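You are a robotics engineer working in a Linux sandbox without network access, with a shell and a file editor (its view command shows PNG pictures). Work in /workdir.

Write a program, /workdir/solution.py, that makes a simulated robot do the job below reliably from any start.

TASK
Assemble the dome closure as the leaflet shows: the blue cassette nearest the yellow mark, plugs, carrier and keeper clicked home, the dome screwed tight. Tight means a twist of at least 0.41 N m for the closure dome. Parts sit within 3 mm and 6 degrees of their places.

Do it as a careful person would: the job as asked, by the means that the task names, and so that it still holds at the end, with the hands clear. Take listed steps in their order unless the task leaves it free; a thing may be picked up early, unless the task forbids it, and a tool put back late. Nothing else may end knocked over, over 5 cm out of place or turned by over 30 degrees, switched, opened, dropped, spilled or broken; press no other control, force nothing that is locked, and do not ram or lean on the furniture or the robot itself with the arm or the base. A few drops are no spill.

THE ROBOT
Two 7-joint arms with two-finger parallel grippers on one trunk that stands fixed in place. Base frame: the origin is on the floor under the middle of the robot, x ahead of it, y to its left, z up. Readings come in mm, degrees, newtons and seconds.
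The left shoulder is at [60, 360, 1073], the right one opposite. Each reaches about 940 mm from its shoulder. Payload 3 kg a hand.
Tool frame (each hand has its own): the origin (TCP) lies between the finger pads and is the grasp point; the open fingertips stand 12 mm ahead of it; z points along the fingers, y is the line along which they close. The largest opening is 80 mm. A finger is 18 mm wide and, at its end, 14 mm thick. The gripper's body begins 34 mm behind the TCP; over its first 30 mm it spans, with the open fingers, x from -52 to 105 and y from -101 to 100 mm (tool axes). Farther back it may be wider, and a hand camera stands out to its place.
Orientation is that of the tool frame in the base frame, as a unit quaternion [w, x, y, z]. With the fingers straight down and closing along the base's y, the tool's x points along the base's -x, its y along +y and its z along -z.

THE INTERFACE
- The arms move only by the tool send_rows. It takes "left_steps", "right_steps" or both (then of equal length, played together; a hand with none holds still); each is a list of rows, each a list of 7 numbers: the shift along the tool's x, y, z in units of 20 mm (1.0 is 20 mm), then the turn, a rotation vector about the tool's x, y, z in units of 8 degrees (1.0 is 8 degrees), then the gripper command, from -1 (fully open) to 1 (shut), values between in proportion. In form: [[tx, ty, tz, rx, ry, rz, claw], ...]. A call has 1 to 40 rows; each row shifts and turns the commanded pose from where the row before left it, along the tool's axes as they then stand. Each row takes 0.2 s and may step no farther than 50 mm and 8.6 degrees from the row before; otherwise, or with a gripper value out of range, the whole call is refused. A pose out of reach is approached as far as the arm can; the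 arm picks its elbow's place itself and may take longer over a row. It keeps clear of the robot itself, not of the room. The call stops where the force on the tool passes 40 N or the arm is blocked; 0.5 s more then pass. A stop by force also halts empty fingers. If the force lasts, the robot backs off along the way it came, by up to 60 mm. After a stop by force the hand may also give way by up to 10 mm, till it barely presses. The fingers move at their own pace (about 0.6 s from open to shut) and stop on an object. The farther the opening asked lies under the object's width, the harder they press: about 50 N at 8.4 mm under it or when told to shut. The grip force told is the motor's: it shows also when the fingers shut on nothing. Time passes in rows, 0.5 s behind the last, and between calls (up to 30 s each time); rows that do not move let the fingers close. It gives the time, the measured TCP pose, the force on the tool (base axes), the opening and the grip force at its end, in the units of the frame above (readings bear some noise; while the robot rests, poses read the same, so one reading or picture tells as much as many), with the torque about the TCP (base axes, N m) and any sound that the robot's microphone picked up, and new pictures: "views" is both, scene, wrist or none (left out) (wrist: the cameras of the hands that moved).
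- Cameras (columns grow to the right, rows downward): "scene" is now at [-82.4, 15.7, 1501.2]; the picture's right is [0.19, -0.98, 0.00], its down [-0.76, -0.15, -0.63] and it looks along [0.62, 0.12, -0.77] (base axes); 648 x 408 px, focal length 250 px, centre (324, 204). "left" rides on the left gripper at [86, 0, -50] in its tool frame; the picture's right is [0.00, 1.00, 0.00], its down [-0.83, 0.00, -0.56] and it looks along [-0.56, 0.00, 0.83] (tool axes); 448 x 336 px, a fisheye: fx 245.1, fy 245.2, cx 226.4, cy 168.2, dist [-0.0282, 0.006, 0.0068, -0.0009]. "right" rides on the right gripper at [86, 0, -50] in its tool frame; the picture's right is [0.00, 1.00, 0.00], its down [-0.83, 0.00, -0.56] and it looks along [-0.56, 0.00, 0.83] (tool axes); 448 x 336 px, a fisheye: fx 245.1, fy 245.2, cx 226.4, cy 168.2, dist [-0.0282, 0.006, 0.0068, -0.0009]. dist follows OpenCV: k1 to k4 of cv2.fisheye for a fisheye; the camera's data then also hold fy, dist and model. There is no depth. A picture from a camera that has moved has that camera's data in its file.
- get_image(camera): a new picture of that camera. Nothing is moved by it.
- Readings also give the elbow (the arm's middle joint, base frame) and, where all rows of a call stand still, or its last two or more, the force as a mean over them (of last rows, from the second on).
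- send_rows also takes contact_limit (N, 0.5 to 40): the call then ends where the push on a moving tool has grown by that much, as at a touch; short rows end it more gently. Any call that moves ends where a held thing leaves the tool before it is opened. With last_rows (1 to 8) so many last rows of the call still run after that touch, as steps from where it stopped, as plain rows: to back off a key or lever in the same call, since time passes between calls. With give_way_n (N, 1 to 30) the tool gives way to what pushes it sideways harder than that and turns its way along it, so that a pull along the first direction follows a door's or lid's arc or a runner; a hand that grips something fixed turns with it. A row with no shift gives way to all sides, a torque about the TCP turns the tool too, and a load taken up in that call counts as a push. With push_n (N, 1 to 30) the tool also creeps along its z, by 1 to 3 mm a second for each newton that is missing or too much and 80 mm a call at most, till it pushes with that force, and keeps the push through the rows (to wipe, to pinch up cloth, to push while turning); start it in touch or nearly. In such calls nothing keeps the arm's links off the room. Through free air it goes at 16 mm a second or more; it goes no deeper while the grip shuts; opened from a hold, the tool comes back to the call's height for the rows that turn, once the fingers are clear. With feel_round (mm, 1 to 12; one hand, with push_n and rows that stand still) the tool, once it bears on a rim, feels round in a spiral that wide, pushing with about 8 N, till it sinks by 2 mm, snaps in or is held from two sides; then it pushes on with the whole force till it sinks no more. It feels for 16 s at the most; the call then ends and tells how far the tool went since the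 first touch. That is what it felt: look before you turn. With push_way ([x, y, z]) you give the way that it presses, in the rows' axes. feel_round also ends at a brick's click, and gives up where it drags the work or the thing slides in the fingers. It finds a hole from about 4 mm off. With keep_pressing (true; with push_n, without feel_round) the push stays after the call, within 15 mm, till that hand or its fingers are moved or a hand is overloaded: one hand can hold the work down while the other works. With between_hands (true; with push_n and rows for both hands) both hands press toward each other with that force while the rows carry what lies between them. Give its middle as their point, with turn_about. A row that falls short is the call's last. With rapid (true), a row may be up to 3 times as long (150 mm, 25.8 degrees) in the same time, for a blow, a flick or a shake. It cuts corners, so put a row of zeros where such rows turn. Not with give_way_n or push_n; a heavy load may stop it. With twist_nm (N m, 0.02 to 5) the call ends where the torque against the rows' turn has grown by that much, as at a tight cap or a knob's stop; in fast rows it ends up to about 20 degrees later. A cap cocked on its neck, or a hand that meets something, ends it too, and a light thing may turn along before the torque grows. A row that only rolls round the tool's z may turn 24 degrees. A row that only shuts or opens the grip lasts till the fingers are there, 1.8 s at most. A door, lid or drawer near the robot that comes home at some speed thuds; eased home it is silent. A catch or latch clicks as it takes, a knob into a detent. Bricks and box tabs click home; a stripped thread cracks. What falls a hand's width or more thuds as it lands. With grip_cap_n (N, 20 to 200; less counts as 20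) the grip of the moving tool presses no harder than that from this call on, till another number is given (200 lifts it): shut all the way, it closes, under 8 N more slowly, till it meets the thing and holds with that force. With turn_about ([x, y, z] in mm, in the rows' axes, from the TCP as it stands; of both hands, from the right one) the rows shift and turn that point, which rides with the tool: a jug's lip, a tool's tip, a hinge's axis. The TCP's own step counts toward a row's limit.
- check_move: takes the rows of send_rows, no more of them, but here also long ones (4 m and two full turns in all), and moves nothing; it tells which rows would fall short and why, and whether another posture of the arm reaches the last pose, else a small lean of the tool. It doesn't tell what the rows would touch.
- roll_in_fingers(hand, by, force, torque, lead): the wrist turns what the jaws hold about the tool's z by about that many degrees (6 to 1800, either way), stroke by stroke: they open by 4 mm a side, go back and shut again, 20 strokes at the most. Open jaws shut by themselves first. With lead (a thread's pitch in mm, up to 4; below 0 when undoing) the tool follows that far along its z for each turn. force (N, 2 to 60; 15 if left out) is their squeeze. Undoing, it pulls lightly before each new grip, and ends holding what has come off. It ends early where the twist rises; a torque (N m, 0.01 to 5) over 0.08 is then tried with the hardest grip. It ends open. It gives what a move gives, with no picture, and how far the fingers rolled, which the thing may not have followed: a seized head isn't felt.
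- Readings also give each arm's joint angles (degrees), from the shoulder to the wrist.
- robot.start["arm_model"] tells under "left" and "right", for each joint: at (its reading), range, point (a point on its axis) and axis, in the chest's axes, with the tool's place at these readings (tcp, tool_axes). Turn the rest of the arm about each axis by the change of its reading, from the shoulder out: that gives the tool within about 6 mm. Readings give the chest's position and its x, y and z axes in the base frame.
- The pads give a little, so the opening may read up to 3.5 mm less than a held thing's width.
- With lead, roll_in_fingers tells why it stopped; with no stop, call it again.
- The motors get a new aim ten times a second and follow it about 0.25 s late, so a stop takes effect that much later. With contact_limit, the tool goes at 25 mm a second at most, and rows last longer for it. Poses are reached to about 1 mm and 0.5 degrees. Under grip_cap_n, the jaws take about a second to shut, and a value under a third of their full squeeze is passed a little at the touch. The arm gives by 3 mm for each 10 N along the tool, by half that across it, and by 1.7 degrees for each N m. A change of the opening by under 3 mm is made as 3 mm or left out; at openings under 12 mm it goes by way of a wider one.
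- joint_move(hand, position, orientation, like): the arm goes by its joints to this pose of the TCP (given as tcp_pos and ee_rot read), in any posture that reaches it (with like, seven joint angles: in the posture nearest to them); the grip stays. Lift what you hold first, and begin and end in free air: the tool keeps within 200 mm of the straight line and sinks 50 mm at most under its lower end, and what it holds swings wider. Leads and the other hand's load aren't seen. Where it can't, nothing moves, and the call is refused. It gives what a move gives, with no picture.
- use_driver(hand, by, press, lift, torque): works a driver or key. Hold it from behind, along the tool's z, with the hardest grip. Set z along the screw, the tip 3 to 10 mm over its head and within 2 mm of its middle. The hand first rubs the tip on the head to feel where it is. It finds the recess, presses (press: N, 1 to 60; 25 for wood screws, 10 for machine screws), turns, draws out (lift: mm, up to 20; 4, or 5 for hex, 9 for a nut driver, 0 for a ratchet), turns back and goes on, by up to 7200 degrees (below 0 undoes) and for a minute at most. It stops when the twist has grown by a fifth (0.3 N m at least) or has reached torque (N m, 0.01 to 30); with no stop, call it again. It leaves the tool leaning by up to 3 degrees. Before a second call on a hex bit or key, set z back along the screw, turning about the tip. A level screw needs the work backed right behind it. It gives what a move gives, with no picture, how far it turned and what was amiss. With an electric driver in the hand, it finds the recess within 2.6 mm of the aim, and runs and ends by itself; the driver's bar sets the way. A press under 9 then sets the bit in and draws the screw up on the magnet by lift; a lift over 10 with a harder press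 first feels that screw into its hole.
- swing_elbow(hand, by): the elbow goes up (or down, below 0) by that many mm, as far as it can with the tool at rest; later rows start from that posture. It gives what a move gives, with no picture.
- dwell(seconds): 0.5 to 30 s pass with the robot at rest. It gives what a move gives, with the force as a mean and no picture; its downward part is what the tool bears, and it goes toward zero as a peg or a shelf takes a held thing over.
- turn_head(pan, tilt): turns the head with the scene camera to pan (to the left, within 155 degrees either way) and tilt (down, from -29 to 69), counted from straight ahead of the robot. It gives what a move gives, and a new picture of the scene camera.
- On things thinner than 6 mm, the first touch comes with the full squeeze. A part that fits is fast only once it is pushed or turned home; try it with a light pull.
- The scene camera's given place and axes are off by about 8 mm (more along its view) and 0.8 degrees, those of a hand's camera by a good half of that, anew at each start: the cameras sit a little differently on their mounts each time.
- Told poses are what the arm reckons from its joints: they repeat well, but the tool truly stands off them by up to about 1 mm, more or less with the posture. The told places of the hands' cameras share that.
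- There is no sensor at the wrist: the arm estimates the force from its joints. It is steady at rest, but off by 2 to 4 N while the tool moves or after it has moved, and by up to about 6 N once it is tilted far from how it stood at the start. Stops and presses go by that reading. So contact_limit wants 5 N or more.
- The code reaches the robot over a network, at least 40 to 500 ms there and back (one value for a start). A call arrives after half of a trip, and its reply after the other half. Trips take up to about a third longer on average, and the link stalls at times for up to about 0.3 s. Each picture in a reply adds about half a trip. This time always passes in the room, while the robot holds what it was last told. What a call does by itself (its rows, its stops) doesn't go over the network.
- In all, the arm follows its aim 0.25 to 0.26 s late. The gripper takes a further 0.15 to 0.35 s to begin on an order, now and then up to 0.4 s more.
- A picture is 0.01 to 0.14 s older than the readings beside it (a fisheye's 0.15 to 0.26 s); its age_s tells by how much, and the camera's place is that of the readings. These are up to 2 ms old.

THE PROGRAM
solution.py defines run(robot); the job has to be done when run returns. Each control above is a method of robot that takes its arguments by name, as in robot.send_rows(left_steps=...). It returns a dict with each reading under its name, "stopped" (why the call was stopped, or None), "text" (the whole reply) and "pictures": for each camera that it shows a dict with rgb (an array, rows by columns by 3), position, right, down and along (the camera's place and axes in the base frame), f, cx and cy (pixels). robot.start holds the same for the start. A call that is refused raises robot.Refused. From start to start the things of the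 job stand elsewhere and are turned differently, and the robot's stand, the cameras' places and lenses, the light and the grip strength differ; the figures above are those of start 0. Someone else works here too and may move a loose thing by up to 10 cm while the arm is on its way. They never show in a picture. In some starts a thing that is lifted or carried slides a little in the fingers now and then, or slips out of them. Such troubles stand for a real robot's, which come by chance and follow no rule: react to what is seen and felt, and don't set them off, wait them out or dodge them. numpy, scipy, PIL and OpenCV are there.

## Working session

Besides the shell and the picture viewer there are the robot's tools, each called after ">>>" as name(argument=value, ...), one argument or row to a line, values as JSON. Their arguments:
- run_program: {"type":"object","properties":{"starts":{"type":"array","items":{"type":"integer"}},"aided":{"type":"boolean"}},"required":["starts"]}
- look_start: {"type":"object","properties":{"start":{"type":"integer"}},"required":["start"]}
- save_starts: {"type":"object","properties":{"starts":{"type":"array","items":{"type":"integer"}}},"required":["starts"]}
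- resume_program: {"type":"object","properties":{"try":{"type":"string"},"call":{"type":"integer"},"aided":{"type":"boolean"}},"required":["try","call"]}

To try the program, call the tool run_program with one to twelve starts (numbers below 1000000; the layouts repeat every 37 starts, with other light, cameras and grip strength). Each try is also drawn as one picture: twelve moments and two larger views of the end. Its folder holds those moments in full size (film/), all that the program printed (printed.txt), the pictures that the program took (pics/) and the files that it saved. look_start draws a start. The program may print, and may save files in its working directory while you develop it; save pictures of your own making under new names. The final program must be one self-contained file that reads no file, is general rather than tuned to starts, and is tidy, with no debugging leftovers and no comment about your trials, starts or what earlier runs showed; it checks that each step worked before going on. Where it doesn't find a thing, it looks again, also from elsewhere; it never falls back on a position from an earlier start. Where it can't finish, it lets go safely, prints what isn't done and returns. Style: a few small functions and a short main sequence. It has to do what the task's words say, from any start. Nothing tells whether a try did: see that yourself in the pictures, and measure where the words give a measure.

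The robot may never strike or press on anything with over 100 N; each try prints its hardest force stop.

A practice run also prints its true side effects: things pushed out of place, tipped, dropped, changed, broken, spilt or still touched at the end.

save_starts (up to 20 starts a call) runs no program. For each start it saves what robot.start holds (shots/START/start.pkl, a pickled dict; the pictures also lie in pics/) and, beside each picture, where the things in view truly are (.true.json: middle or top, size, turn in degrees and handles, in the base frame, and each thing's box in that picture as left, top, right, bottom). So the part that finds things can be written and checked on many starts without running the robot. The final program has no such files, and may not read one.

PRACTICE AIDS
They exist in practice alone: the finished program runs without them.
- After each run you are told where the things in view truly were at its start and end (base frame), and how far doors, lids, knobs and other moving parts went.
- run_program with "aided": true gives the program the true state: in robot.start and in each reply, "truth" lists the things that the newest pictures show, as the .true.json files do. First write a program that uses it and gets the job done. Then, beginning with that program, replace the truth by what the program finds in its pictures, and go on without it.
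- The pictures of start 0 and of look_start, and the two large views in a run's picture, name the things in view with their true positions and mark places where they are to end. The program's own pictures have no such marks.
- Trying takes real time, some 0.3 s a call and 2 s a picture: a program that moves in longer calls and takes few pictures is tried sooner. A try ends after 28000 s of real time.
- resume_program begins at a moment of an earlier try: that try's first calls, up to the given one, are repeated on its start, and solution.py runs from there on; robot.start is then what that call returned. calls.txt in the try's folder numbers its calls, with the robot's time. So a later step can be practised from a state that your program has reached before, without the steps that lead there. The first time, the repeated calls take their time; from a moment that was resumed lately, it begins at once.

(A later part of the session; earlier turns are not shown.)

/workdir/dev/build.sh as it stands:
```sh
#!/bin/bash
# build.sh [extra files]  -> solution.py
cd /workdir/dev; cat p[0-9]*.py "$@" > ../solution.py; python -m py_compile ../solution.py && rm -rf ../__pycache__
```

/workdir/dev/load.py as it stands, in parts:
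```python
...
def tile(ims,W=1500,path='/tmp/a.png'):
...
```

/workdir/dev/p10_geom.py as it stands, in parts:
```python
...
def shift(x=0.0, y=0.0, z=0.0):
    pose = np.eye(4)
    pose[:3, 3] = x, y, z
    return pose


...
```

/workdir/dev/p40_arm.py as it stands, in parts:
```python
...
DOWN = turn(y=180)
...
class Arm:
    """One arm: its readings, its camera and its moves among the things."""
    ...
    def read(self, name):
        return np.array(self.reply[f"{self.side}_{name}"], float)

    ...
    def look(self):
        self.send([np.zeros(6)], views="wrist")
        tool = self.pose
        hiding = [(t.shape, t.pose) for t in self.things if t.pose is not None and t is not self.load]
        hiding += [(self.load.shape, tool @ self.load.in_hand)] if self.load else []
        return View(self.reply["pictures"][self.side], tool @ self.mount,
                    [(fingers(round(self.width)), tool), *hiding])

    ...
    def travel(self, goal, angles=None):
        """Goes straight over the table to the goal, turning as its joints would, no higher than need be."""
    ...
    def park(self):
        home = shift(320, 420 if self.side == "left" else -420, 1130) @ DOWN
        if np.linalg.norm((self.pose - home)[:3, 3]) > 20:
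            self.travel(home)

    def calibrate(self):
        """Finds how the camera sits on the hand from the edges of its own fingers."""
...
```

```bash
cd /workdir/dev; cat load.py x_truth.py x_log.py x2.py t3.py t6.py fake.py sh2.py mkres.py vis0.py; cat ../tab.py; ls ../shots/0 ../shots/0/pics; ls ../runs
```

```text
import pickle,time,json,glob
for f in sorted(glob.glob('/workdir/dev/p[0-9]*.py')): exec(open(f).read())
np.set_printoptions(precision=2,suppress=True,linewidth=200)
def start_of(s): return pickle.load(open(f'/workdir/shots/{s}/start.pkl','rb'))
def things_of(s):
    th={}
    for c in ['scene','left','right']:
        for t in json.load(open(f'/workdir/shots/{s}/pics/000_{c}.true.json'))['things']: th[(t['name'],tuple(t['centre']))]=t
    return list(th.values())
def tile(ims,W=1500,path='/tmp/a.png'):
    rows=[[]]
    for im in ims:
        if rows[-1] and sum(i.shape[1] for i in rows[-1])+im.shape[1]>W: rows.append([])
        rows[-1].append(im)
    W=max(sum(i.shape[1] for i in r) for r in rows); out=[]
    for r in rows:
        H=max(i.shape[0] for i in r); R=np.hstack([np.pad(i,((0,H-i.shape[0]),(0,0),(0,0))) for i in r]); out.append(np.pad(R,((0,0),(0,W-R.shape[1]),(0,0))))
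    cv2.imwrite(path,np.vstack(out))

# dev only: truth -> poses
def truth_pose(t):
    n=t['name']; c=np.array(t['centre'],float); Y=turn(z=t['yaw']); lying=t['tilt']>45
    if n=='closure base': return 'base',shift(c[0],c[1],TABLE)@Y
    if n=='slotted stand': return 'stand',shift(c[0],c[1],TABLE)@Y
    if n=='leaflet': return 'leaflet',shift(c[0],c[1],TABLE)@Y@shift(y=-97)@turn(x=-29.5)
    if n=='sealing ring': return 'ring',shift(*c)@Y@shift(z=-4)
    if n=='port plug': return 'plug',(shift(c[0],c[1],TABLE+7.9)@Y@turn(y=-90) if lying else shift(*c)@Y)@shift(z=-10.7)
    if n=='cassette carrier': return 'carrier',shift(*c)@Y@(turn(x=90) if lying else np.eye(4))@shift(z=-34)
    if n=='cassette keeper': return 'keeper',shift(*c)@Y@shift(z=-7)
    if n=='closure dome': return 'dome',shift(*c)@Y@(turn(x=-90) if lying else np.eye(4))@shift(z=-72)
    if 'splice' in n: return n.split()[0],shift(*c)@Y@shift(z=-40)
    return None,None
def things_from(truth):
    out={}
    for t in truth:
        n,p=truth_pose(t)
        if n is None: continue
        kind='cassette' if n in('green','blue','orange') else n
        if n=='plug': n='plug1' if 'plug0' in out else 'plug0'
        out[n]=Thing(n,kind); out[n].pose=p
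    return out
def show(T): return np.r_[T[:3,3],turn_between(np.eye(4),T)].round(1)

import pickle
LOG=[]
class Spy:
    def __init__(s,r): s.r=r; s.start=r.start; s.Refused=r.Refused; s.n=0
    def __getattr__(s,name):
        f=getattr(s.r,name)
        def g(**k):
            r=f(**k); s.n+=1; LOG.append((name,k,r)); return r
        return g
def save_log(): pickle.dump(LOG,open('log.pkl','wb'))
def say(arm,tag=''):
    r=arm.reply
    extra=[l for l in r['text'].split('\n') if not l.startswith(('t:','left_','right_','chest','head pan','truth','left joints allow','right joints allow')) and l.strip()]
    print(f"[{arm.robot.n}] t{r['t']:.0f} {tag} {arm.read('tcp_pos')} F{np.array(r.get(arm.side+'_mean force',arm.read('contact_force')))} T{arm.read('torque')} w{arm.width} g{arm.read('grip_force')}",' | '.join(e[:70] if e.startswith('stopped in') else e[:250] for e in extra))
def tell(arm,*names):
    for t in arm.reply.get('truth') or []:
        if any(n in t['name'] for n in names): print('   truth',t['name'],t['centre'],t['yaw'],t['tilt'],t.get('foot_top_z'))

def run(robot):
    robot,T,arms=setup(robot)
    try:
        base=T['base']; th=T['dome']; th.pose=base.pose@shift(z=41); T['ring'].pose=base.pose@shift(z=24)
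        a=arms[1]; a.opening=a.width
        top=shift(707,33,781+143.7)@turn(z=120)@DOWN
        a.travel(lifted(top,40)); a.grip(62); a.glide(top,pace=5,contact_limit=8); say(a,'at knob'); print(np.degrees(a.angles))
        a.look(); tell(a,'dome','base')
        for k in range(5):
            a.grip(0); say(a,'shut')
            for j in range(2):
                a.send([[0,0,0,0,0,20]]*6,push_n=4,twist_nm=0.3); say(a,'roll'); print(round(np.degrees(a.angles[6])))
                a.look(); say(a); tell(a,'dome','base')
            a.grip(60); z=a.pose[2,3]
            a.send([[0,0,0,0,0,-24]]*10)
            a.glide(shift(707,33,z)@turn(z=120)@DOWN)
    finally: save_log()
exec(open('/workdir/dev/load.py').read()); exec(open('x_truth.py').read())
import sys
class R: pass
SEATS=[('ring',shift(z=52)),('plug0',shift(0,29,43.4)),('plug1',shift(0,-29,43.4)),('carrier',shift(z=44.3)),('green',shift(0,9,53.8)),('orange',shift(0,0,53.8)),('blue',shift(0,-9,53.8)),('keeper',shift(z=122)),('dome',shift(z=40))]
def hull_spots(T):
    P=np.array([apply(t.pose,t.shape.mid)[:2] for n,t in T.items() if n!='leaflet'],np.float32)
    H=cv2.convexHull(P)
    return np.array([(x,y) for x in range(250,950,20) for y in range(-600,600,20) if cv2.pointPolygonTest(H,(x,y),True)>=0],float)
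if __name__=='__main__':
  for s in eval(sys.argv[1]):
    r=R(); r.start=start_of(s)
    T=things_from(things_of(s)); things=list(T.values())
    arms=[Arm(r,x,things) for x in('left','right')]
    spots=hull_spots(T); out=[]; t0=time.time()
    for n,rel in SEATS:
        if n not in T: continue
        th=T[n]; seat=T['base'].pose@rel; txt=n[:2]+':'
        for k in range(4):
            try: m=plan(arms,th,seat,spots)
            except Trouble as e: txt+='XX '+str(e); break
            txt+=f"{m.pick.arm.side[0]}{[i for i,g in enumerate(th.kind.grips) if g is m.pick.grip][0]}({m.cost:.1f})"
            th.pose=m.goal
            if m.goal is seat: break
        else: txt+='XX'
        th.pose=seat if n!='ring' else T['base'].pose@shift(z=24); out.append(txt)
    print(s,f'{time.time()-t0:.0f}s',' '.join(out),flush=True)
exec(open('/workdir/dev/load.py').read()); exec(open('x_truth.py').read()); exec(open('fake.py').read())
for s in range(37):
    r=Fake(start_of(s)); T=things_from(things_of(s)); things=list(T.values()); arms=[Arm(r,x,things) for x in('left','right')]
    b=T['base'].pose; out=''
    for a in arms:
        q,e=a.chain.postures((b@shift(z=185)@DOWN)[None]); out+=f" {a.side[0]} {np.hypot(*(b[:2,3]-[60,360 if a.side=='left' else -360])):.0f} e{e[0]:.1f} J4 {np.degrees(q[0,3]):.0f} |"
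        for sp in (0,180):
            for g in grips(shift(84,0,20),22,40,[50])+grips(shift(-84,0,18),22,40,[-22]):
                w=best_way(a,T['base'],g,[b@turn(z=sp)@g.pose],40,30); out+=f" {w.cost:.1f}" if w else " ---"
    print(s,show(b)[[0,1,5]],out)
# kinematic stand-in for the robot (offline planning tests)
class Fake:
    class Refused(Exception): pass
    def __init__(s,start):
        s.start=start; s.st=dict(start); s.chain={h:Chain(start['arm_model'][h],start['chest position']) for h in('left','right')}; s.travel=0
    def put(s,h,q):
        T=s.chain[h].forward(q[None])[0][0]
        s.st=dict(s.st); s.st[h+'_tcp_pos']=T[:3,3]; s.st[h+'_ee_rot']=np.roll(Rotation.from_matrix(T[:3,:3]).as_quat(),1); s.st[h+'_joint angles']=np.degrees(q); s.st['stopped']=None
        return s.st
    def joint_move(s,hand,position,orientation,like): return s.put(hand,np.radians(like))
    def send_rows(s,left_steps=None,right_steps=None,**k):
        h='left' if left_steps else 'right'; q=np.radians(s.st[h+'_joint angles']); T=s.chain[h].forward(q[None])[0][0]
        for r in left_steps or right_steps: T=T@nudge(np.array(r[:6])*[20,20,20,8,8,8])
        q,e=s.chain[h].solve(T[None],q[None]); st=s.put(h,q[0]); st[h+'_width']=max(40*(1-r[6]),getattr(s,'minw',0))
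        if not np.isfinite(e[0]): print('  glide falls short',h,show(T))
        return st
# contact sheet of pictures in a Spy log: sh2.py run 'list of call numbers' scale
exec(open('/workdir/dev/load.py').read())
import sys
d=glob.glob(f'/workdir/runs/{sys.argv[1]}*')[0]
L=pickle.load(open(d+'/log.pkl','rb'))
if len(sys.argv)<3:
    print([(i+1,list(l[2]['pictures'])[0][0]) for i,l in enumerate(L) if l[2].get('pictures')]); sys.exit()
sc=float(sys.argv[3]) if len(sys.argv)>3 else 1.5
crop=eval(sys.argv[4]) if len(sys.argv)>4 else None
ims=[]
for i in eval(sys.argv[2]):
    for c,p in (L[i-1][2].get('pictures') or {}).items():
        im=p['rgb'][...,::-1]
        if crop and c!='scene': im=im[crop[1]:crop[3],crop[0]:crop[2]]
        if c!='scene': im=im[::-1,::-1]
        im=cv2.resize(im,None,fx=sc,fy=sc,interpolation=cv2.INTER_CUBIC); im=(255*(im/255.)**0.7).astype(np.uint8)
        cv2.putText(im,f"{i} {c}",(5,20),0,0.6,(0,255,255),2); ims.append(im)
tile(ims,1400)
# mkres.py START -> x_res.py with arm model and first truth embedded (dev only)
exec(open('/workdir/dev/load.py').read())
import sys
s=int(sys.argv[1]); st=start_of(s)
open('x_res.py','w').write(f"\nMODEL={st['arm_model']!r}\nCHEST={st['chest position']!r}\nTRUTH={things_of(s)!r}\n")
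from lib0 import *
def project(pic,P):
    C=np.array([pic['right'],pic['down'],pic['along']]); c=(np.asarray(P,float)-pic['position'])@C.T
    if 'dist' in pic:
        r=np.hypot(c[...,0],c[...,1]); th=np.arctan2(r,c[...,2]); k=pic['dist']
        td=th*(1+k[0]*th**2+k[1]*th**4+k[2]*th**6+k[3]*th**8); s=td/np.maximum(r,1e-9)
        return np.stack([pic['cx']+pic['f']*c[...,0]*s,pic['cy']+pic['fy']*c[...,1]*s],-1)
    return np.stack([pic['cx']+pic['f']*c[...,0]/c[...,2],pic['cy']+pic['f']*c[...,1]/c[...,2]],-1)
def rectify(pic,o,ex,ey,xr,yr,sc=4,grid=10,g=0.7):
    xs=np.arange(xr[0],xr[1],1/sc); ys=np.arange(yr[1],yr[0],-1/sc)
    P=np.asarray(o,float)+xs[None,:,None]*np.asarray(ex)+ys[:,None,None]*np.asarray(ey)
    uv=project(pic,P).astype(np.float32)
    im=cv2.remap(pic['rgb'][:,:,::-1].copy(),uv[...,0],uv[...,1],cv2.INTER_CUBIC)
    im=(255*(im/255.)**g).astype(np.uint8)
    if grid:
        ov=im.copy()
        for x in range(int(np.ceil(xr[0]/grid))*grid,int(xr[1]),grid):
            u=int((x-xr[0])*sc); cv2.line(ov,(u,0),(u,im.shape[0]),(0,255,255) if x else (0,0,255),1)
            if x%(2*grid)==0: cv2.putText(im,str(x),(u+2,12),0,0.4,(255,0,0),1)
        for y in range(int(np.ceil(yr[0]/grid))*grid,int(yr[1]),grid):
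            v=int((yr[1]-y)*sc); cv2.line(ov,(0,v),(im.shape[1],v),(0,255,255) if y else (0,0,255),1)
            if y%(2*grid)==0: cv2.putText(im,str(y),(2,v-2),0,0.4,(255,0,0),1)
        im=cv2.addWeighted(im,0.75,ov,0.25,0)
    return im
import json,glob,pickle
for s in range(37):
    th={}
    for c in ['scene','left','right']:
        for t in json.load(open(f'shots/{s}/pics/000_{c}.true.json'))['things']:
            th[(t['name'],tuple(t['centre']))]=t
    st=pickle.load(open(f'shots/{s}/start.pkl','rb'))
    print('---',s,st['left_tcp_pos'],st['right_tcp_pos'],st['head pan, tilt'])
    print('  '+' | '.join(f"{t['name'].replace(' splice cassette','').replace('closure ','').replace('cassette ','')} {[int(x) for x in t['centre']]} y{int(t['yaw'])} t{t['tilt']}" for k,t in sorted(th.items())))
../shots/0:
pics
start.pkl

../shots/0/pics:
000_left.json
000_left.png
000_left.true.json
000_right.json
000_right.png
000_right.true.json
000_scene.json
000_scene.png
000_scene.true.json
002_start1
004_start16
005_start16
006_start16
007_start32
007_start4
008_start4
009_start4
010_start4
011_start32
012_start32
012_start7
013_start32
014_start32
015_start7
016_start7
017_start36
018_start36
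```

View /workdir/start0/pics/000_scene.png

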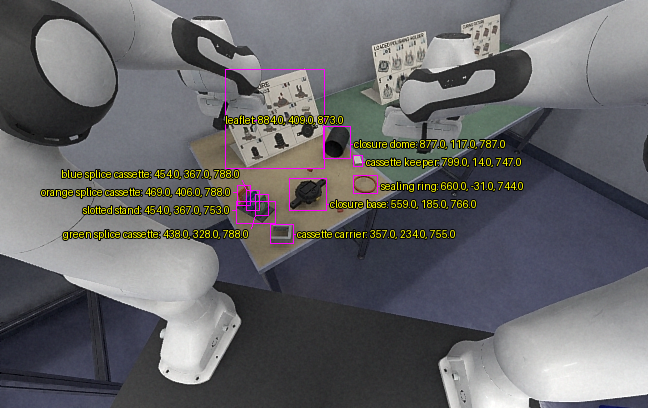

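```bash
cd /workdir/dev; cat > x3.py <<'EOF'

def run(robot):
    np.set_printoptions(precision=2,suppress=True,linewidth=200)
    out={'views':[],'truth':list(robot.start['truth']),'start':{k:v for k,v in robot.start.items() if k!='pictures'}}
    arms=[Arm(robot,s,[]) for s in('left','right')]
    for a in arms:
        q=a.calibrate(); a.park(); print(round(q,2),end=' ')
    r=robot.get_image(camera='scene'); out['scene']=r['pictures']['scene']; out['truth']+=r.get('truth') or []
    for a,s in zip(arms,(1,-1)):
        for x in (370,620):
            a.travel(shift(x,s*200,1060)@DOWN)
            v=a.look(); out['views'].append((v.lens,v.pose,a.pose)); out['truth']+=a.reply.get('truth') or []
        a.park()
    pickle.dump(out,open('survey.pkl','wb'))
EOF
./build.sh x_log.py x3.py
```

```text
(no output)
```

>>> run_program(
  starts=[37],
  aided=true,
)

```text
start 37: the program ran to its end; ended at 55 s after 33 calls; force stops 0; side effects: none; picture: runs/019_start37/film.png
truly, at the start (base frame, mm): closure base middle [559.0, 185.0, 766.0], turned -32.0 degrees; blue splice cassette middle [454.0, 367.0, 788.0], turned -22.0 degrees; orange splice cassette middle [469.0, 406.0, 788.0], turned -22.0 degrees; green splice cassette middle [438.0, 328.0, 788.0], turned -22.0 degrees; sealing ring middle [660.0, -31.0, 744.0], turned 150.0 degrees; port plug middle [697.0, 210.0, 748.0], turned 79.0 degrees; port plug middle [502.0, 49.0, 748.0], turned -75.0 degrees; cassette carrier middle [357.0, 234.0, 755.0], turned -170.0 degrees; cassette keeper middle [799.0, 14.0, 747.0], turned 18.0 degrees; closure dome middle [877.0, 117.0, 787.0], turned -97.0 degrees; slotted stand middle [454.0, 367.0, 753.0], turned -22.0 degrees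; leaflet middle [884.0, 409.0, 873.0], turned -43.0 degrees
truly, at the end (base frame, mm): closure base middle [559.0, 185.0, 766.0], turned -32.0 degrees; blue splice cassette middle [454.0, 367.0, 788.0], turned -22.0 degrees; orange splice cassette middle [469.0, 406.0, 788.0], turned -22.0 degrees; green splice cassette middle [438.0, 328.0, 788.0], turned -22.0 degrees; sealing ring middle [660.0, -31.0, 744.0], turned 150.0 degrees; port plug middle [697.0, 210.0, 748.0], turned 79.0 degrees; port plug middle [502.0, 49.0, 748.0], turned -75.0 degrees; cassette carrier middle [357.0, 234.0, 755.0], turned -170.0 degrees; cassette keeper middle [799.0, 14.0, 747.0], turned 18.0 degrees; closure dome middle [877.0, 117.0, 787.0], turned -97.0 degrees; slotted stand middle [454.0, 367.0, 753.0], turned -22.0 degrees
0.89 0.85
```

```bash
cd /workdir/dev; cat > sv.py <<'EOF'
exec(open('/workdir/dev/load.py').read()); exec(open('/workdir/dev/x_truth.py').read())
import sys
def survey_of(s): return pickle.load(open(sorted(glob.glob(f'/workdir/runs/*_start{s}/survey.pkl'))[-1],'rb'))
if __name__=='__main__':
    ims=[]
    for s in eval(sys.argv[1]):
        d=survey_of(s); ims+= [d['scene']['rgb'][...,::-1]]+[v[0]['rgb'][::-1,::-1,::-1] for v in d['views']]
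    tile(ims,1560)
EOF
python sv.py [37]
```

```text
(no output)
```

View /tmp/a.png

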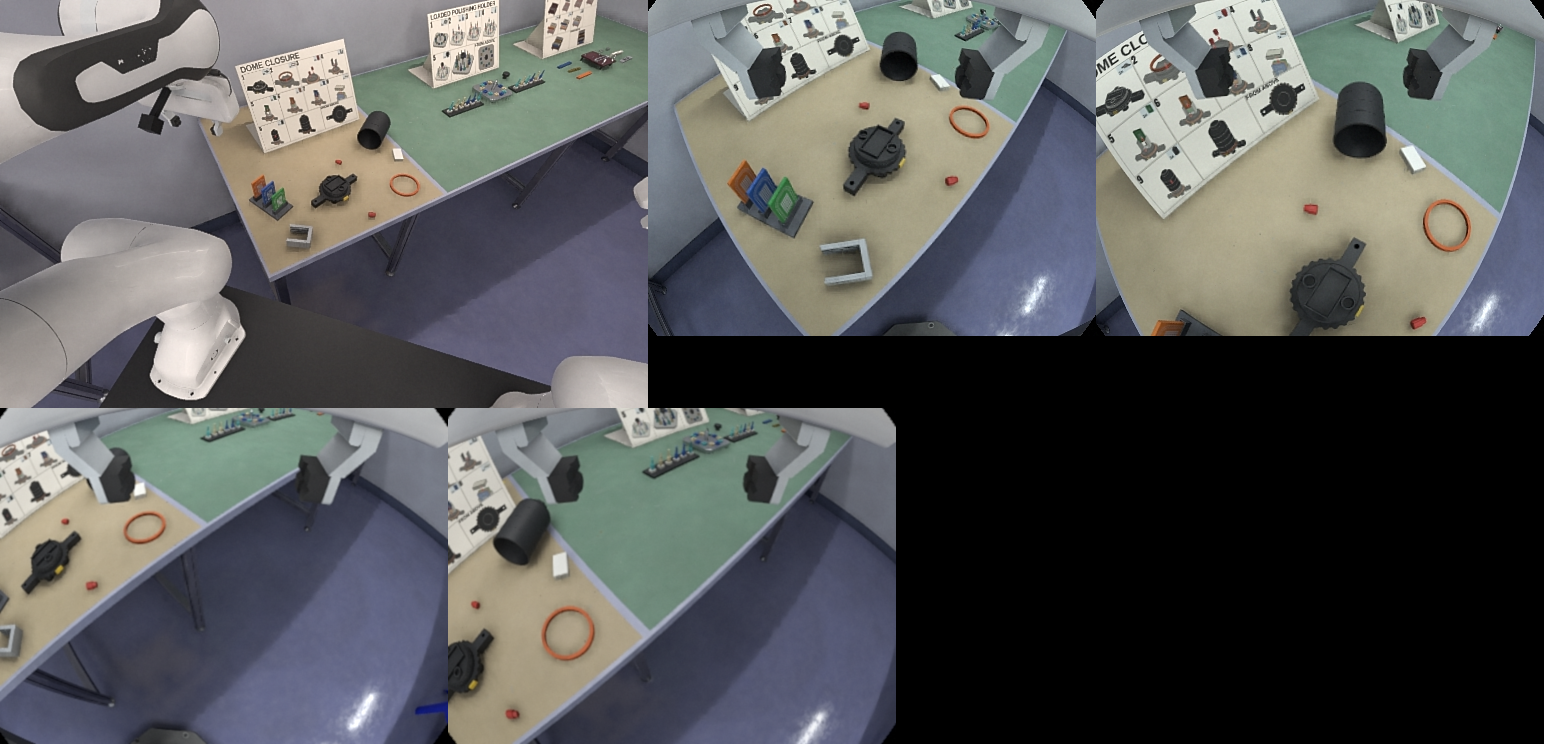

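>>> run_program(
  starts=[38,39,40,41,42,43,44,45,46,47,48,49],
  aided=true,
)

```text
start 38: the program ran to its end; ended at 50 s after 33 calls; force stops 0; side effects: none; picture: runs/020_start38/film.png
truly, at the start (base frame, mm): closure base middle [558.0, 102.0, 766.0], turned -46.0 degrees; blue splice cassette middle [487.0, 245.0, 788.0], turned -44.0 degrees; orange splice cassette middle [516.0, 276.0, 788.0], turned -44.0 degrees; green splice cassette middle [458.0, 215.0, 788.0], turned -44.0 degrees; sealing ring middle [667.0, -92.0, 744.0], turned -153.0 degrees; port plug middle [602.0, 178.0, 748.0], turned 149.0 degrees; port plug middle [596.0, 327.0, 748.0], turned 129.0 degrees; cassette carrier middle [364.0, 257.0, 755.0], turned 71.0 degrees; cassette keeper middle [431.0, 4.0, 747.0], turned -89.0 degrees; closure dome middle [778.0, 40.0, 787.0], turned 52.0 degrees; slotted stand middle [487.0, 245.0, 753.0], turned -44.0 degrees; leaflet middle [815.0, 330.0, 873.0], turned -40.0 degrees
truly, at the end (base frame, mm): closure base middle [558.0, 102.0, 766.0], turned -46.0 degrees; blue splice cassette middle [487.0, 245.0, 788.0], turned -44.0 degrees; orange splice cassette middle [516.0, 276.0, 788.0], turned -44.0 degrees; green splice cassette middle [458.0, 215.0, 788.0], turned -44.0 degrees; sealing ring middle [667.0, -92.0, 744.0], turned -153.0 degrees; port plug middle [602.0, 178.0, 748.0], turned 149.0 degrees; port plug middle [596.0, 327.0, 748.0], turned 129.0 degrees; cassette carrier middle [364.0, 257.0, 755.0], turned 71.0 degrees; cassette keeper middle [431.0, 4.0, 747.0], turned -89.0 degrees; closure dome middle [778.0, 40.0, 787.0], turned 52.0 degrees
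0.8 0.83

start 39: the program ran to its end; ended at 58 s after 33 calls; force stops 0; side effects: none; picture: runs/020_start39/film.png
truly, at the start (base frame, mm): closure base middle [638.0, 127.0, 766.0], turned 46.0 degrees; blue splice cassette middle [504.0, 241.0, 788.0], turned -70.0 degrees; orange splice cassette middle [543.0, 256.0, 788.0], turned -70.0 degrees; green splice cassette middle [465.0, 227.0, 788.0], turned -70.0 degrees; sealing ring middle [776.0, -186.0, 744.0], turned -79.0 degrees; port plug middle [530.0, -64.0, 748.0], turned -115.0 degrees; port plug middle [465.0, 124.0, 748.0], turned 119.0 degrees; cassette carrier middle [634.0, -59.0, 755.0], turned 17.0 degrees; cassette keeper middle [769.0, 122.0, 747.0], turned -105.0 degrees; closure dome middle [849.0, -20.0, 787.0], turned -33.0 degrees; slotted stand middle [504.0, 241.0, 753.0], turned -70.0 degrees
truly, at the end (base frame, mm): closure base middle [638.0, 127.0, 766.0], turned 46.0 degrees; blue splice cassette middle [504.0, 241.0, 788.0], turned -70.0 degrees; orange splice cassette middle [543.0, 256.0, 788.0], turned -70.0 degrees; green splice cassette middle [465.0, 227.0, 788.0], turned -70.0 degrees; sealing ring middle [776.0, -186.0, 744.0], turned -79.0 degrees; port plug middle [530.0, -64.0, 748.0], turned -115.0 degrees; port plug middle [465.0, 124.0, 748.0], turned 119.0 degrees; cassette carrier middle [634.0, -59.0, 755.0], turned 17.0 degrees; cassette keeper middle [769.0, 122.0, 747.0], turned -105.0 degrees; closure dome middle [849.0, -20.0, 787.0], turned -33.0 degrees
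0.77 0.7

start 40: the program ran to its end; ended at 50 s after 33 calls; force stops 0; side effects: none; picture: runs/020_start40/film.png
truly, at the start (base frame, mm): closure base middle [621.0, 102.0, 766.0], turned 89.0 degrees; blue splice cassette middle [443.0, 164.0, 788.0], turned -45.0 degrees; orange splice cassette middle [473.0, 194.0, 788.0], turned -45.0 degrees; green splice cassette middle [414.0, 134.0, 788.0], turned -45.0 degrees; sealing ring middle [715.0, -97.0, 744.0], turned 170.0 degrees; port plug middle [482.0, -9.0, 748.0], turned 143.0 degrees; port plug middle [529.0, 297.0, 748.0], turned 6.0 degrees; cassette carrier middle [356.0, 91.0, 755.0], turned 45.0 degrees; cassette keeper middle [616.0, -151.0, 747.0], turned -27.0 degrees; closure dome middle [818.0, -13.0, 787.0], turned 122.0 degrees; slotted stand middle [443.0, 164.0, 753.0], turned -45.0 degrees; leaflet middle [832.0, 289.0, 873.0], turned -45.0 degrees
truly, at the end (base frame, mm): closure base middle [621.0, 102.0, 766.0], turned 89.0 degrees; blue splice cassette middle [443.0, 164.0, 788.0], turned -45.0 degrees; orange splice cassette middle [473.0, 194.0, 788.0], turned -45.0 degrees; green splice cassette middle [414.0, 134.0, 788.0], turned -45.0 degrees; sealing ring middle [715.0, -97.0, 744.0], turned 170.0 degrees; port plug middle [482.0, -9.0, 748.0], turned 143.0 degrees; port plug middle [529.0, 297.0, 748.0], turned 6.0 degrees; cassette carrier middle [356.0, 91.0, 755.0], turned 45.0 degrees; cassette keeper middle [616.0, -151.0, 747.0], turned -27.0 degrees; closure dome middle [818.0, -13.0, 787.0], turned 122.0 degrees
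0.87 0.84

start 41: the program ran to its end; ended at 51 s after 33 calls; force stops 0; side effects: none; picture: runs/020_start41/film.png
truly, at the start (base frame, mm): closure base middle [500.0, -16.0, 766.0], turned -106.0 degrees; blue splice cassette middle [490.0, 218.0, 788.0], turned -91.0 degrees; orange splice cassette middle [532.0, 217.0, 788.0], turned -91.0 degrees; green splice cassette middle [448.0, 219.0, 788.0], turned -91.0 degrees; sealing ring middle [372.0, -237.0, 744.0], turned -18.0 degrees; port plug middle [626.0, 85.0, 748.0], turned -126.0 degrees; port plug middle [288.0, -18.0, 748.0], turned -92.0 degrees; cassette carrier middle [304.0, -91.0, 755.0], turned 12.0 degrees; cassette keeper middle [361.0, 191.0, 747.0], turned 126.0 degrees; closure dome middle [546.0, -228.0, 787.0], turned 96.0 degrees; slotted stand middle [490.0, 218.0, 753.0], turned -91.0 degrees; leaflet middle [798.0, -80.0, 873.0], turned -91.0 degrees
truly, at the end (base frame, mm): closure base middle [500.0, -16.0, 766.0], turned -106.0 degrees; blue splice cassette middle [490.0, 218.0, 788.0], turned -91.0 degrees; orange splice cassette middle [532.0, 217.0, 788.0], turned -91.0 degrees; green splice cassette middle [448.0, 219.0, 788.0], turned -91.0 degrees; sealing ring middle [372.0, -237.0, 744.0], turned -18.0 degrees; port plug middle [626.0, 85.0, 748.0], turned -126.0 degrees; port plug middle [288.0, -18.0, 748.0], turned -92.0 degrees; cassette carrier middle [304.0, -91.0, 755.0], turned 12.0 degrees; cassette keeper middle [361.0, 191.0, 747.0], turned 126.0 degrees; closure dome middle [546.0, -228.0, 787.0], turned 96.0 degrees
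0.87 0.22

start 42: the program ran to its end; ended at 56 s after 33 calls; force stops 0; side effects: none; picture: runs/020_start42/film.png
truly, at the start (base frame, mm): closure base middle [690.0, 21.0, 766.0], turned -60.0 degrees; blue splice cassette middle [553.0, 184.0, 788.0], turned -40.0 degrees; orange splice cassette middle [580.0, 217.0, 788.0], turned -40.0 degrees; green splice cassette middle [527.0, 152.0, 788.0], turned -40.0 degrees; sealing ring middle [545.0, -78.0, 744.0], turned 108.0 degrees; port plug middle [725.0, 155.0, 748.0], turned -158.0 degrees; port plug middle [506.0, 80.0, 748.0], turned 23.0 degrees; cassette carrier middle [727.0, -286.0, 755.0], turned -79.0 degrees; cassette keeper middle [770.0, -161.0, 747.0], turned 149.0 degrees; closure dome middle [922.0, -208.0, 787.0], turned -16.0 degrees; slotted stand middle [553.0, 184.0, 753.0], turned -40.0 degrees
truly, at the end (base frame, mm): closure base middle [690.0, 21.0, 766.0], turned -60.0 degrees; blue splice cassette middle [553.0, 184.0, 788.0], turned -40.0 degrees; orange splice cassette middle [580.0, 217.0, 788.0], turned -40.0 degrees; green splice cassette middle [527.0, 152.0, 788.0], turned -40.0 degrees; sealing ring middle [545.0, -78.0, 744.0], turned 108.0 degrees; port plug middle [725.0, 155.0, 748.0], turned -158.0 degrees; port plug middle [506.0, 80.0, 748.0], turned 23.0 degrees; cassette carrier middle [727.0, -286.0, 755.0], turned -79.0 degrees; cassette keeper middle [770.0, -161.0, 747.0], turned 149.0 degrees; closure dome middle [922.0, -208.0, 787.0], turned -16.0 degrees
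0.85 0.87

start 43: the program ran to its end; ended at 49 s after 33 calls; force stops 0; side effects: none; picture: runs/020_start43/film.png
truly, at the start (base frame, mm): closure base middle [688.0, 65.0, 766.0], turned -48.0 degrees; blue splice cassette middle [512.0, 178.0, 788.0], turned -82.0 degrees; orange splice cassette middle [554.0, 184.0, 788.0], turned -82.0 degrees; green splice cassette middle [470.0, 173.0, 788.0], turned -82.0 degrees; sealing ring middle [671.0, -173.0, 744.0], turned -5.0 degrees; port plug middle [410.0, 132.0, 748.0], turned 98.0 degrees; port plug middle [902.0, -143.0, 748.0], turned 61.0 degrees; cassette carrier middle [580.0, -102.0, 755.0], turned 140.0 degrees; cassette keeper middle [538.0, 30.0, 747.0], turned 18.0 degrees; closure dome middle [866.0, -26.0, 787.0], turned -134.0 degrees; slotted stand middle [512.0, 178.0, 753.0], turned -82.0 degrees
truly, at the end (base frame, mm): closure base middle [688.0, 65.0, 766.0], turned -48.0 degrees; blue splice cassette middle [512.0, 178.0, 788.0], turned -82.0 degrees; orange splice cassette middle [554.0, 184.0, 788.0], turned -82.0 degrees; green splice cassette middle [470.0, 173.0, 788.0], turned -82.0 degrees; sealing ring middle [671.0, -173.0, 744.0], turned -5.0 degrees; port plug middle [410.0, 132.0, 748.0], turned 98.0 degrees; port plug middle [902.0, -143.0, 748.0], turned 61.0 degrees; cassette carrier middle [580.0, -102.0, 755.0], turned 140.0 degrees; cassette keeper middle [538.0, 30.0, 747.0], turned 18.0 degrees; closure dome middle [866.0, -26.0, 787.0], turned -134.0 degrees
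0.76 0.8

start 44: the program ran to its end; ended at 48 s after 33 calls; force stops 0; side effects: none; picture: runs/020_start44/film.png
truly, at the start (base frame, mm): closure base middle [323.0, 148.0, 766.0], turned -128.0 degrees; blue splice cassette middle [523.0, 289.0, 788.0], turned -55.0 degrees; orange splice cassette middle [557.0, 313.0, 788.0], turned -55.0 degrees; green splice cassette middle [489.0, 265.0, 788.0], turned -55.0 degrees; sealing ring middle [667.0, -74.0, 744.0], turned 85.0 degrees; port plug middle [519.0, -77.0, 748.0], turned 133.0 degrees; port plug middle [578.0, 70.0, 748.0], turned 19.0 degrees; cassette carrier middle [481.0, 101.0, 755.0], turned -1.0 degrees; cassette keeper middle [662.0, 171.0, 747.0], turned -31.0 degrees; closure dome middle [748.0, 64.0, 787.0], turned 43.0 degrees; slotted stand middle [523.0, 289.0, 753.0], turned -55.0 degrees; leaflet middle [747.0, 360.0, 873.0], turned -52.0 degrees
truly, at the end (base frame, mm): closure base middle [323.0, 148.0, 766.0], turned -128.0 degrees; blue splice cassette middle [523.0, 289.0, 788.0], turned -55.0 degrees; orange splice cassette middle [557.0, 313.0, 788.0], turned -55.0 degrees; green splice cassette middle [489.0, 265.0, 788.0], turned -55.0 degrees; sealing ring middle [667.0, -74.0, 744.0], turned 85.0 degrees; port plug middle [519.0, -77.0, 748.0], turned 133.0 degrees; port plug middle [578.0, 70.0, 748.0], turned 19.0 degrees; cassette carrier middle [481.0, 101.0, 755.0], turned -1.0 degrees; cassette keeper middle [662.0, 171.0, 747.0], turned -31.0 degrees; closure dome middle [748.0, 64.0, 787.0], turned 43.0 degrees
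0.2 0.78

start 45: the program ran to its end; ended at 51 s after 33 calls; force stops 0; side effects: none; picture: runs/020_start45/film.png
truly, at the start (base frame, mm): closure base middle [696.0, -9.0, 766.0], turned 138.0 degrees; blue splice cassette middle [568.0, 316.0, 788.0], turned -66.0 degrees; orange splice cassette middle [606.0, 333.0, 788.0], turned -66.0 degrees; green splice cassette middle [529.0, 299.0, 788.0], turned -66.0 degrees; sealing ring middle [754.0, 247.0, 744.0], turned -52.0 degrees; port plug middle [519.0, 135.0, 748.0], turned 45.0 degrees; port plug middle [538.0, -14.0, 748.0], turned -131.0 degrees; cassette carrier middle [644.0, 178.0, 755.0], turned -117.0 degrees; cassette keeper middle [808.0, -133.0, 747.0], turned 53.0 degrees; closure dome middle [894.0, 76.0, 787.0], turned -10.0 degrees; slotted stand middle [568.0, 316.0, 753.0], turned -66.0 degrees
truly, at the end (base frame, mm): closure base middle [696.0, -9.0, 766.0], turned 138.0 degrees; blue splice cassette middle [568.0, 316.0, 788.0], turned -66.0 degrees; orange splice cassette middle [606.0, 333.0, 788.0], turned -66.0 degrees; green splice cassette middle [529.0, 299.0, 788.0], turned -66.0 degrees; sealing ring middle [754.0, 247.0, 744.0], turned -52.0 degrees; port plug middle [519.0, 135.0, 748.0], turned 45.0 degrees; port plug middle [538.0, -14.0, 748.0], turned -131.0 degrees; cassette carrier middle [644.0, 178.0, 755.0], turned -117.0 degrees; cassette keeper middle [808.0, -133.0, 747.0], turned 53.0 degrees; closure dome middle [894.0, 76.0, 787.0], turned -10.0 degrees
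0.85 0.8

start 46: the program ran to its end; ended at 49 s after 33 calls; force stops 0; side effects: none; picture: runs/020_start46/film.png
truly, at the start (base frame, mm): closure base middle [589.0, 64.0, 766.0], turned 64.0 degrees; blue splice cassette middle [429.0, 176.0, 788.0], turned -47.0 degrees; orange splice cassette middle [460.0, 205.0, 788.0], turned -47.0 degrees; green splice cassette middle [399.0, 147.0, 788.0], turned -47.0 degrees; sealing ring middle [717.0, -196.0, 744.0], turned 67.0 degrees; port plug middle [688.0, -1.0, 748.0], turned -3.0 degrees; port plug middle [459.0, -22.0, 748.0], turned -94.0 degrees; cassette carrier middle [533.0, 341.0, 755.0], turned -30.0 degrees; cassette keeper middle [769.0, -79.0, 747.0], turned -104.0 degrees; closure dome middle [907.0, -4.0, 787.0], turned 45.0 degrees; slotted stand middle [429.0, 176.0, 753.0], turned -47.0 degrees; leaflet middle [820.0, 346.0, 873.0], turned -35.0 degrees
truly, at the end (base frame, mm): closure base middle [589.0, 64.0, 766.0], turned 64.0 degrees; blue splice cassette middle [429.0, 176.0, 788.0], turned -47.0 degrees; orange splice cassette middle [460.0, 205.0, 788.0], turned -47.0 degrees; green splice cassette middle [399.0, 147.0, 788.0], turned -47.0 degrees; sealing ring middle [717.0, -196.0, 744.0], turned 67.0 degrees; port plug middle [688.0, -1.0, 748.0], turned -3.0 degrees; port plug middle [459.0, -22.0, 748.0], turned -94.0 degrees; cassette carrier middle [533.0, 341.0, 755.0], turned -30.0 degrees; cassette keeper middle [769.0, -79.0, 747.0], turned -104.0 degrees; closure dome middle [907.0, -4.0, 787.0], turned 45.0 degrees
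0.85 0.79

start 47: the program ran to its end; ended at 61 s after 33 calls; force stops 0; side effects: none; picture: runs/020_start47/film.png
truly, at the start (base frame, mm): closure base middle [589.0, 157.0, 766.0], turned 29.0 degrees; blue splice cassette middle [529.0, 331.0, 788.0], turned -59.0 degrees; orange splice cassette middle [565.0, 353.0, 788.0], turned -59.0 degrees; green splice cassette middle [493.0, 309.0, 788.0], turned -59.0 degrees; sealing ring middle [782.0, -104.0, 744.0], turned 156.0 degrees; port plug middle [640.0, 316.0, 748.0], turned -45.0 degrees; port plug middle [743.0, 199.0, 748.0], turned -119.0 degrees; cassette carrier middle [735.0, 314.0, 755.0], turned 162.0 degrees; cassette keeper middle [665.0, 2.0, 747.0], turned 67.0 degrees; closure dome middle [856.0, 103.0, 787.0], turned -94.0 degrees; slotted stand middle [529.0, 331.0, 753.0], turned -59.0 degrees; leaflet middle [846.0, 446.0, 873.0], turned -53.0 degrees
truly, at the end (base frame, mm): closure base middle [589.0, 157.0, 766.0], turned 29.0 degrees; blue splice cassette middle [529.0, 331.0, 788.0], turned -59.0 degrees; orange splice cassette middle [565.0, 353.0, 788.0], turned -59.0 degrees; green splice cassette middle [493.0, 309.0, 788.0], turned -59.0 degrees; sealing ring middle [782.0, -104.0, 744.0], turned 156.0 degrees; port plug middle [640.0, 316.0, 748.0], turned -45.0 degrees; port plug middle [743.0, 199.0, 748.0], turned -119.0 degrees; cassette carrier middle [735.0, 314.0, 755.0], turned 162.0 degrees; cassette keeper middle [665.0, 2.0, 747.0], turned 67.0 degrees; closure dome middle [856.0, 103.0, 787.0], turned -94.0 degrees; slotted stand middle [529.0, 331.0, 753.0], turned -59.0 degrees
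0.87 0.82

start 48: the program ran to its end; ended at 55 s after 33 calls; force stops 0; side effects: none; picture: runs/020_start48/film.png
truly, at the start (base frame, mm): closure base middle [676.0, 60.0, 766.0], turned -44.0 degrees; blue splice cassette middle [459.0, 166.0, 788.0], turned -34.0 degrees; orange splice cassette middle [483.0, 201.0, 788.0], turned -34.0 degrees; green splice cassette middle [435.0, 132.0, 788.0], turned -34.0 degrees; sealing ring middle [652.0, -188.0, 744.0], turned 125.0 degrees; port plug middle [671.0, 234.0, 748.0], turned -125.0 degrees; port plug middle [656.0, -68.0, 748.0], turned 45.0 degrees; cassette carrier middle [510.0, -25.0, 755.0], turned 100.0 degrees; cassette keeper middle [571.0, -115.0, 747.0], turned 42.0 degrees; closure dome middle [898.0, -59.0, 787.0], turned -101.0 degrees; slotted stand middle [459.0, 166.0, 753.0], turned -34.0 degrees; leaflet middle [825.0, 344.0, 873.0], turned -49.0 degrees
truly, at the end (base frame, mm): closure base middle [676.0, 60.0, 766.0], turned -44.0 degrees; blue splice cassette middle [459.0, 166.0, 788.0], turned -34.0 degrees; orange splice cassette middle [483.0, 201.0, 788.0], turned -34.0 degrees; green splice cassette middle [435.0, 132.0, 788.0], turned -34.0 degrees; sealing ring middle [652.0, -188.0, 744.0], turned 125.0 degrees; port plug middle [671.0, 234.0, 748.0], turned -125.0 degrees; port plug middle [656.0, -68.0, 748.0], turned 45.0 degrees; cassette carrier middle [510.0, -25.0, 755.0], turned 100.0 degrees; cassette keeper middle [571.0, -115.0, 747.0], turned 42.0 degrees; closure dome middle [898.0, -59.0, 787.0], turned -101.0 degrees
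0.88 0.82

start 49: the program ran to its end; ended at 58 s after 33 calls; force stops 0; side effects: none; picture: runs/020_start49/film.png
truly, at the start (base frame, mm): closure base middle [677.0, -1.0, 766.0], turned -136.0 degrees; blue splice cassette middle [559.0, 199.0, 788.0], turned -83.0 degrees; orange splice cassette middle [601.0, 204.0, 788.0], turned -83.0 degrees; green splice cassette middle [517.0, 195.0, 788.0], turned -83.0 degrees; sealing ring middle [566.0, -158.0, 744.0], turned 17.0 degrees; port plug middle [668.0, 133.0, 748.0], turned -59.0 degrees; port plug middle [460.0, 86.0, 748.0], turned 81.0 degrees; cassette carrier middle [755.0, 134.0, 755.0], turned 107.0 degrees; cassette keeper middle [513.0, 8.0, 747.0], turned -105.0 degrees; closure dome middle [791.0, -232.0, 787.0], turned 117.0 degrees; slotted stand middle [559.0, 199.0, 753.0], turned -83.0 degrees; leaflet middle [826.0, 296.0, 873.0], turned -43.0 degrees
truly, at the end (base frame, mm): closure base middle [677.0, -1.0, 766.0], turned -136.0 degrees; blue splice cassette middle [559.0, 199.0, 788.0], turned -83.0 degrees; orange splice cassette middle [601.0, 204.0, 788.0], turned -83.0 degrees; green splice cassette middle [517.0, 195.0, 788.0], turned -83.0 degrees; sealing ring middle [566.0, -158.0, 744.0], turned 17.0 degrees; port plug middle [668.0, 133.0, 748.0], turned -59.0 degrees; port plug middle [460.0, 86.0, 748.0], turned 81.0 degrees; cassette carrier middle [755.0, 134.0, 755.0], turned 107.0 degrees; cassette keeper middle [513.0, 8.0, 747.0], turned -105.0 degrees; closure dome middle [791.0, -232.0, 787.0], turned 117.0 degrees
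0.88 0.81
```

```bash
cd /workdir/dev; cat > sv2.py <<'EOF'
exec(open('/workdir/dev/sv.py').read().split("if __name__")[0])
ims=[]
for s in eval(sys.argv[1]):
    d=survey_of(s); ims+= [cv2.resize(d['views'][k][0]['rgb'][::-1,::-1,::-1],None,fx=.7,fy=.7,interpolation=cv2.INTER_AREA) for k in (0,3)]
tile(ims,1900)
EOF
python sv2.py "range(38,50)"; ls ../runs/020_start41/pics ../runs/020_start44/pics
```

```text
../runs/020_start41/pics:
000_left.json
000_left.png
000_right.json
000_right.png
000_scene.json
000_scene.png
002_left.json
002_left.png
004_left.json
004_left.png
007_left.json
007_left.png
012_right.json
012_right.png
014_right.json
014_right.png
017_right.json
017_right.png
021_scene.json
021_scene.png
024_left.json
024_left.png
028_left.json
028_left.png
034_right.json
034_right.png
038_right.json
038_right.png

../runs/020_start44/pics:
000_left.json
000_left.png
000_right.json
000_right.png
000_scene.json
000_scene.png
002_left.json
002_left.png
004_left.json
004_left.png
007_left.json
007_left.png
012_right.json
012_right.png
014_right.json
014_right.png
016_right.json
016_right.png
020_scene.json
020_scene.png
023_left.json
023_left.png
027_left.json
027_left.png
033_right.json
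033_right.png
037_right.json
037_right.png
```

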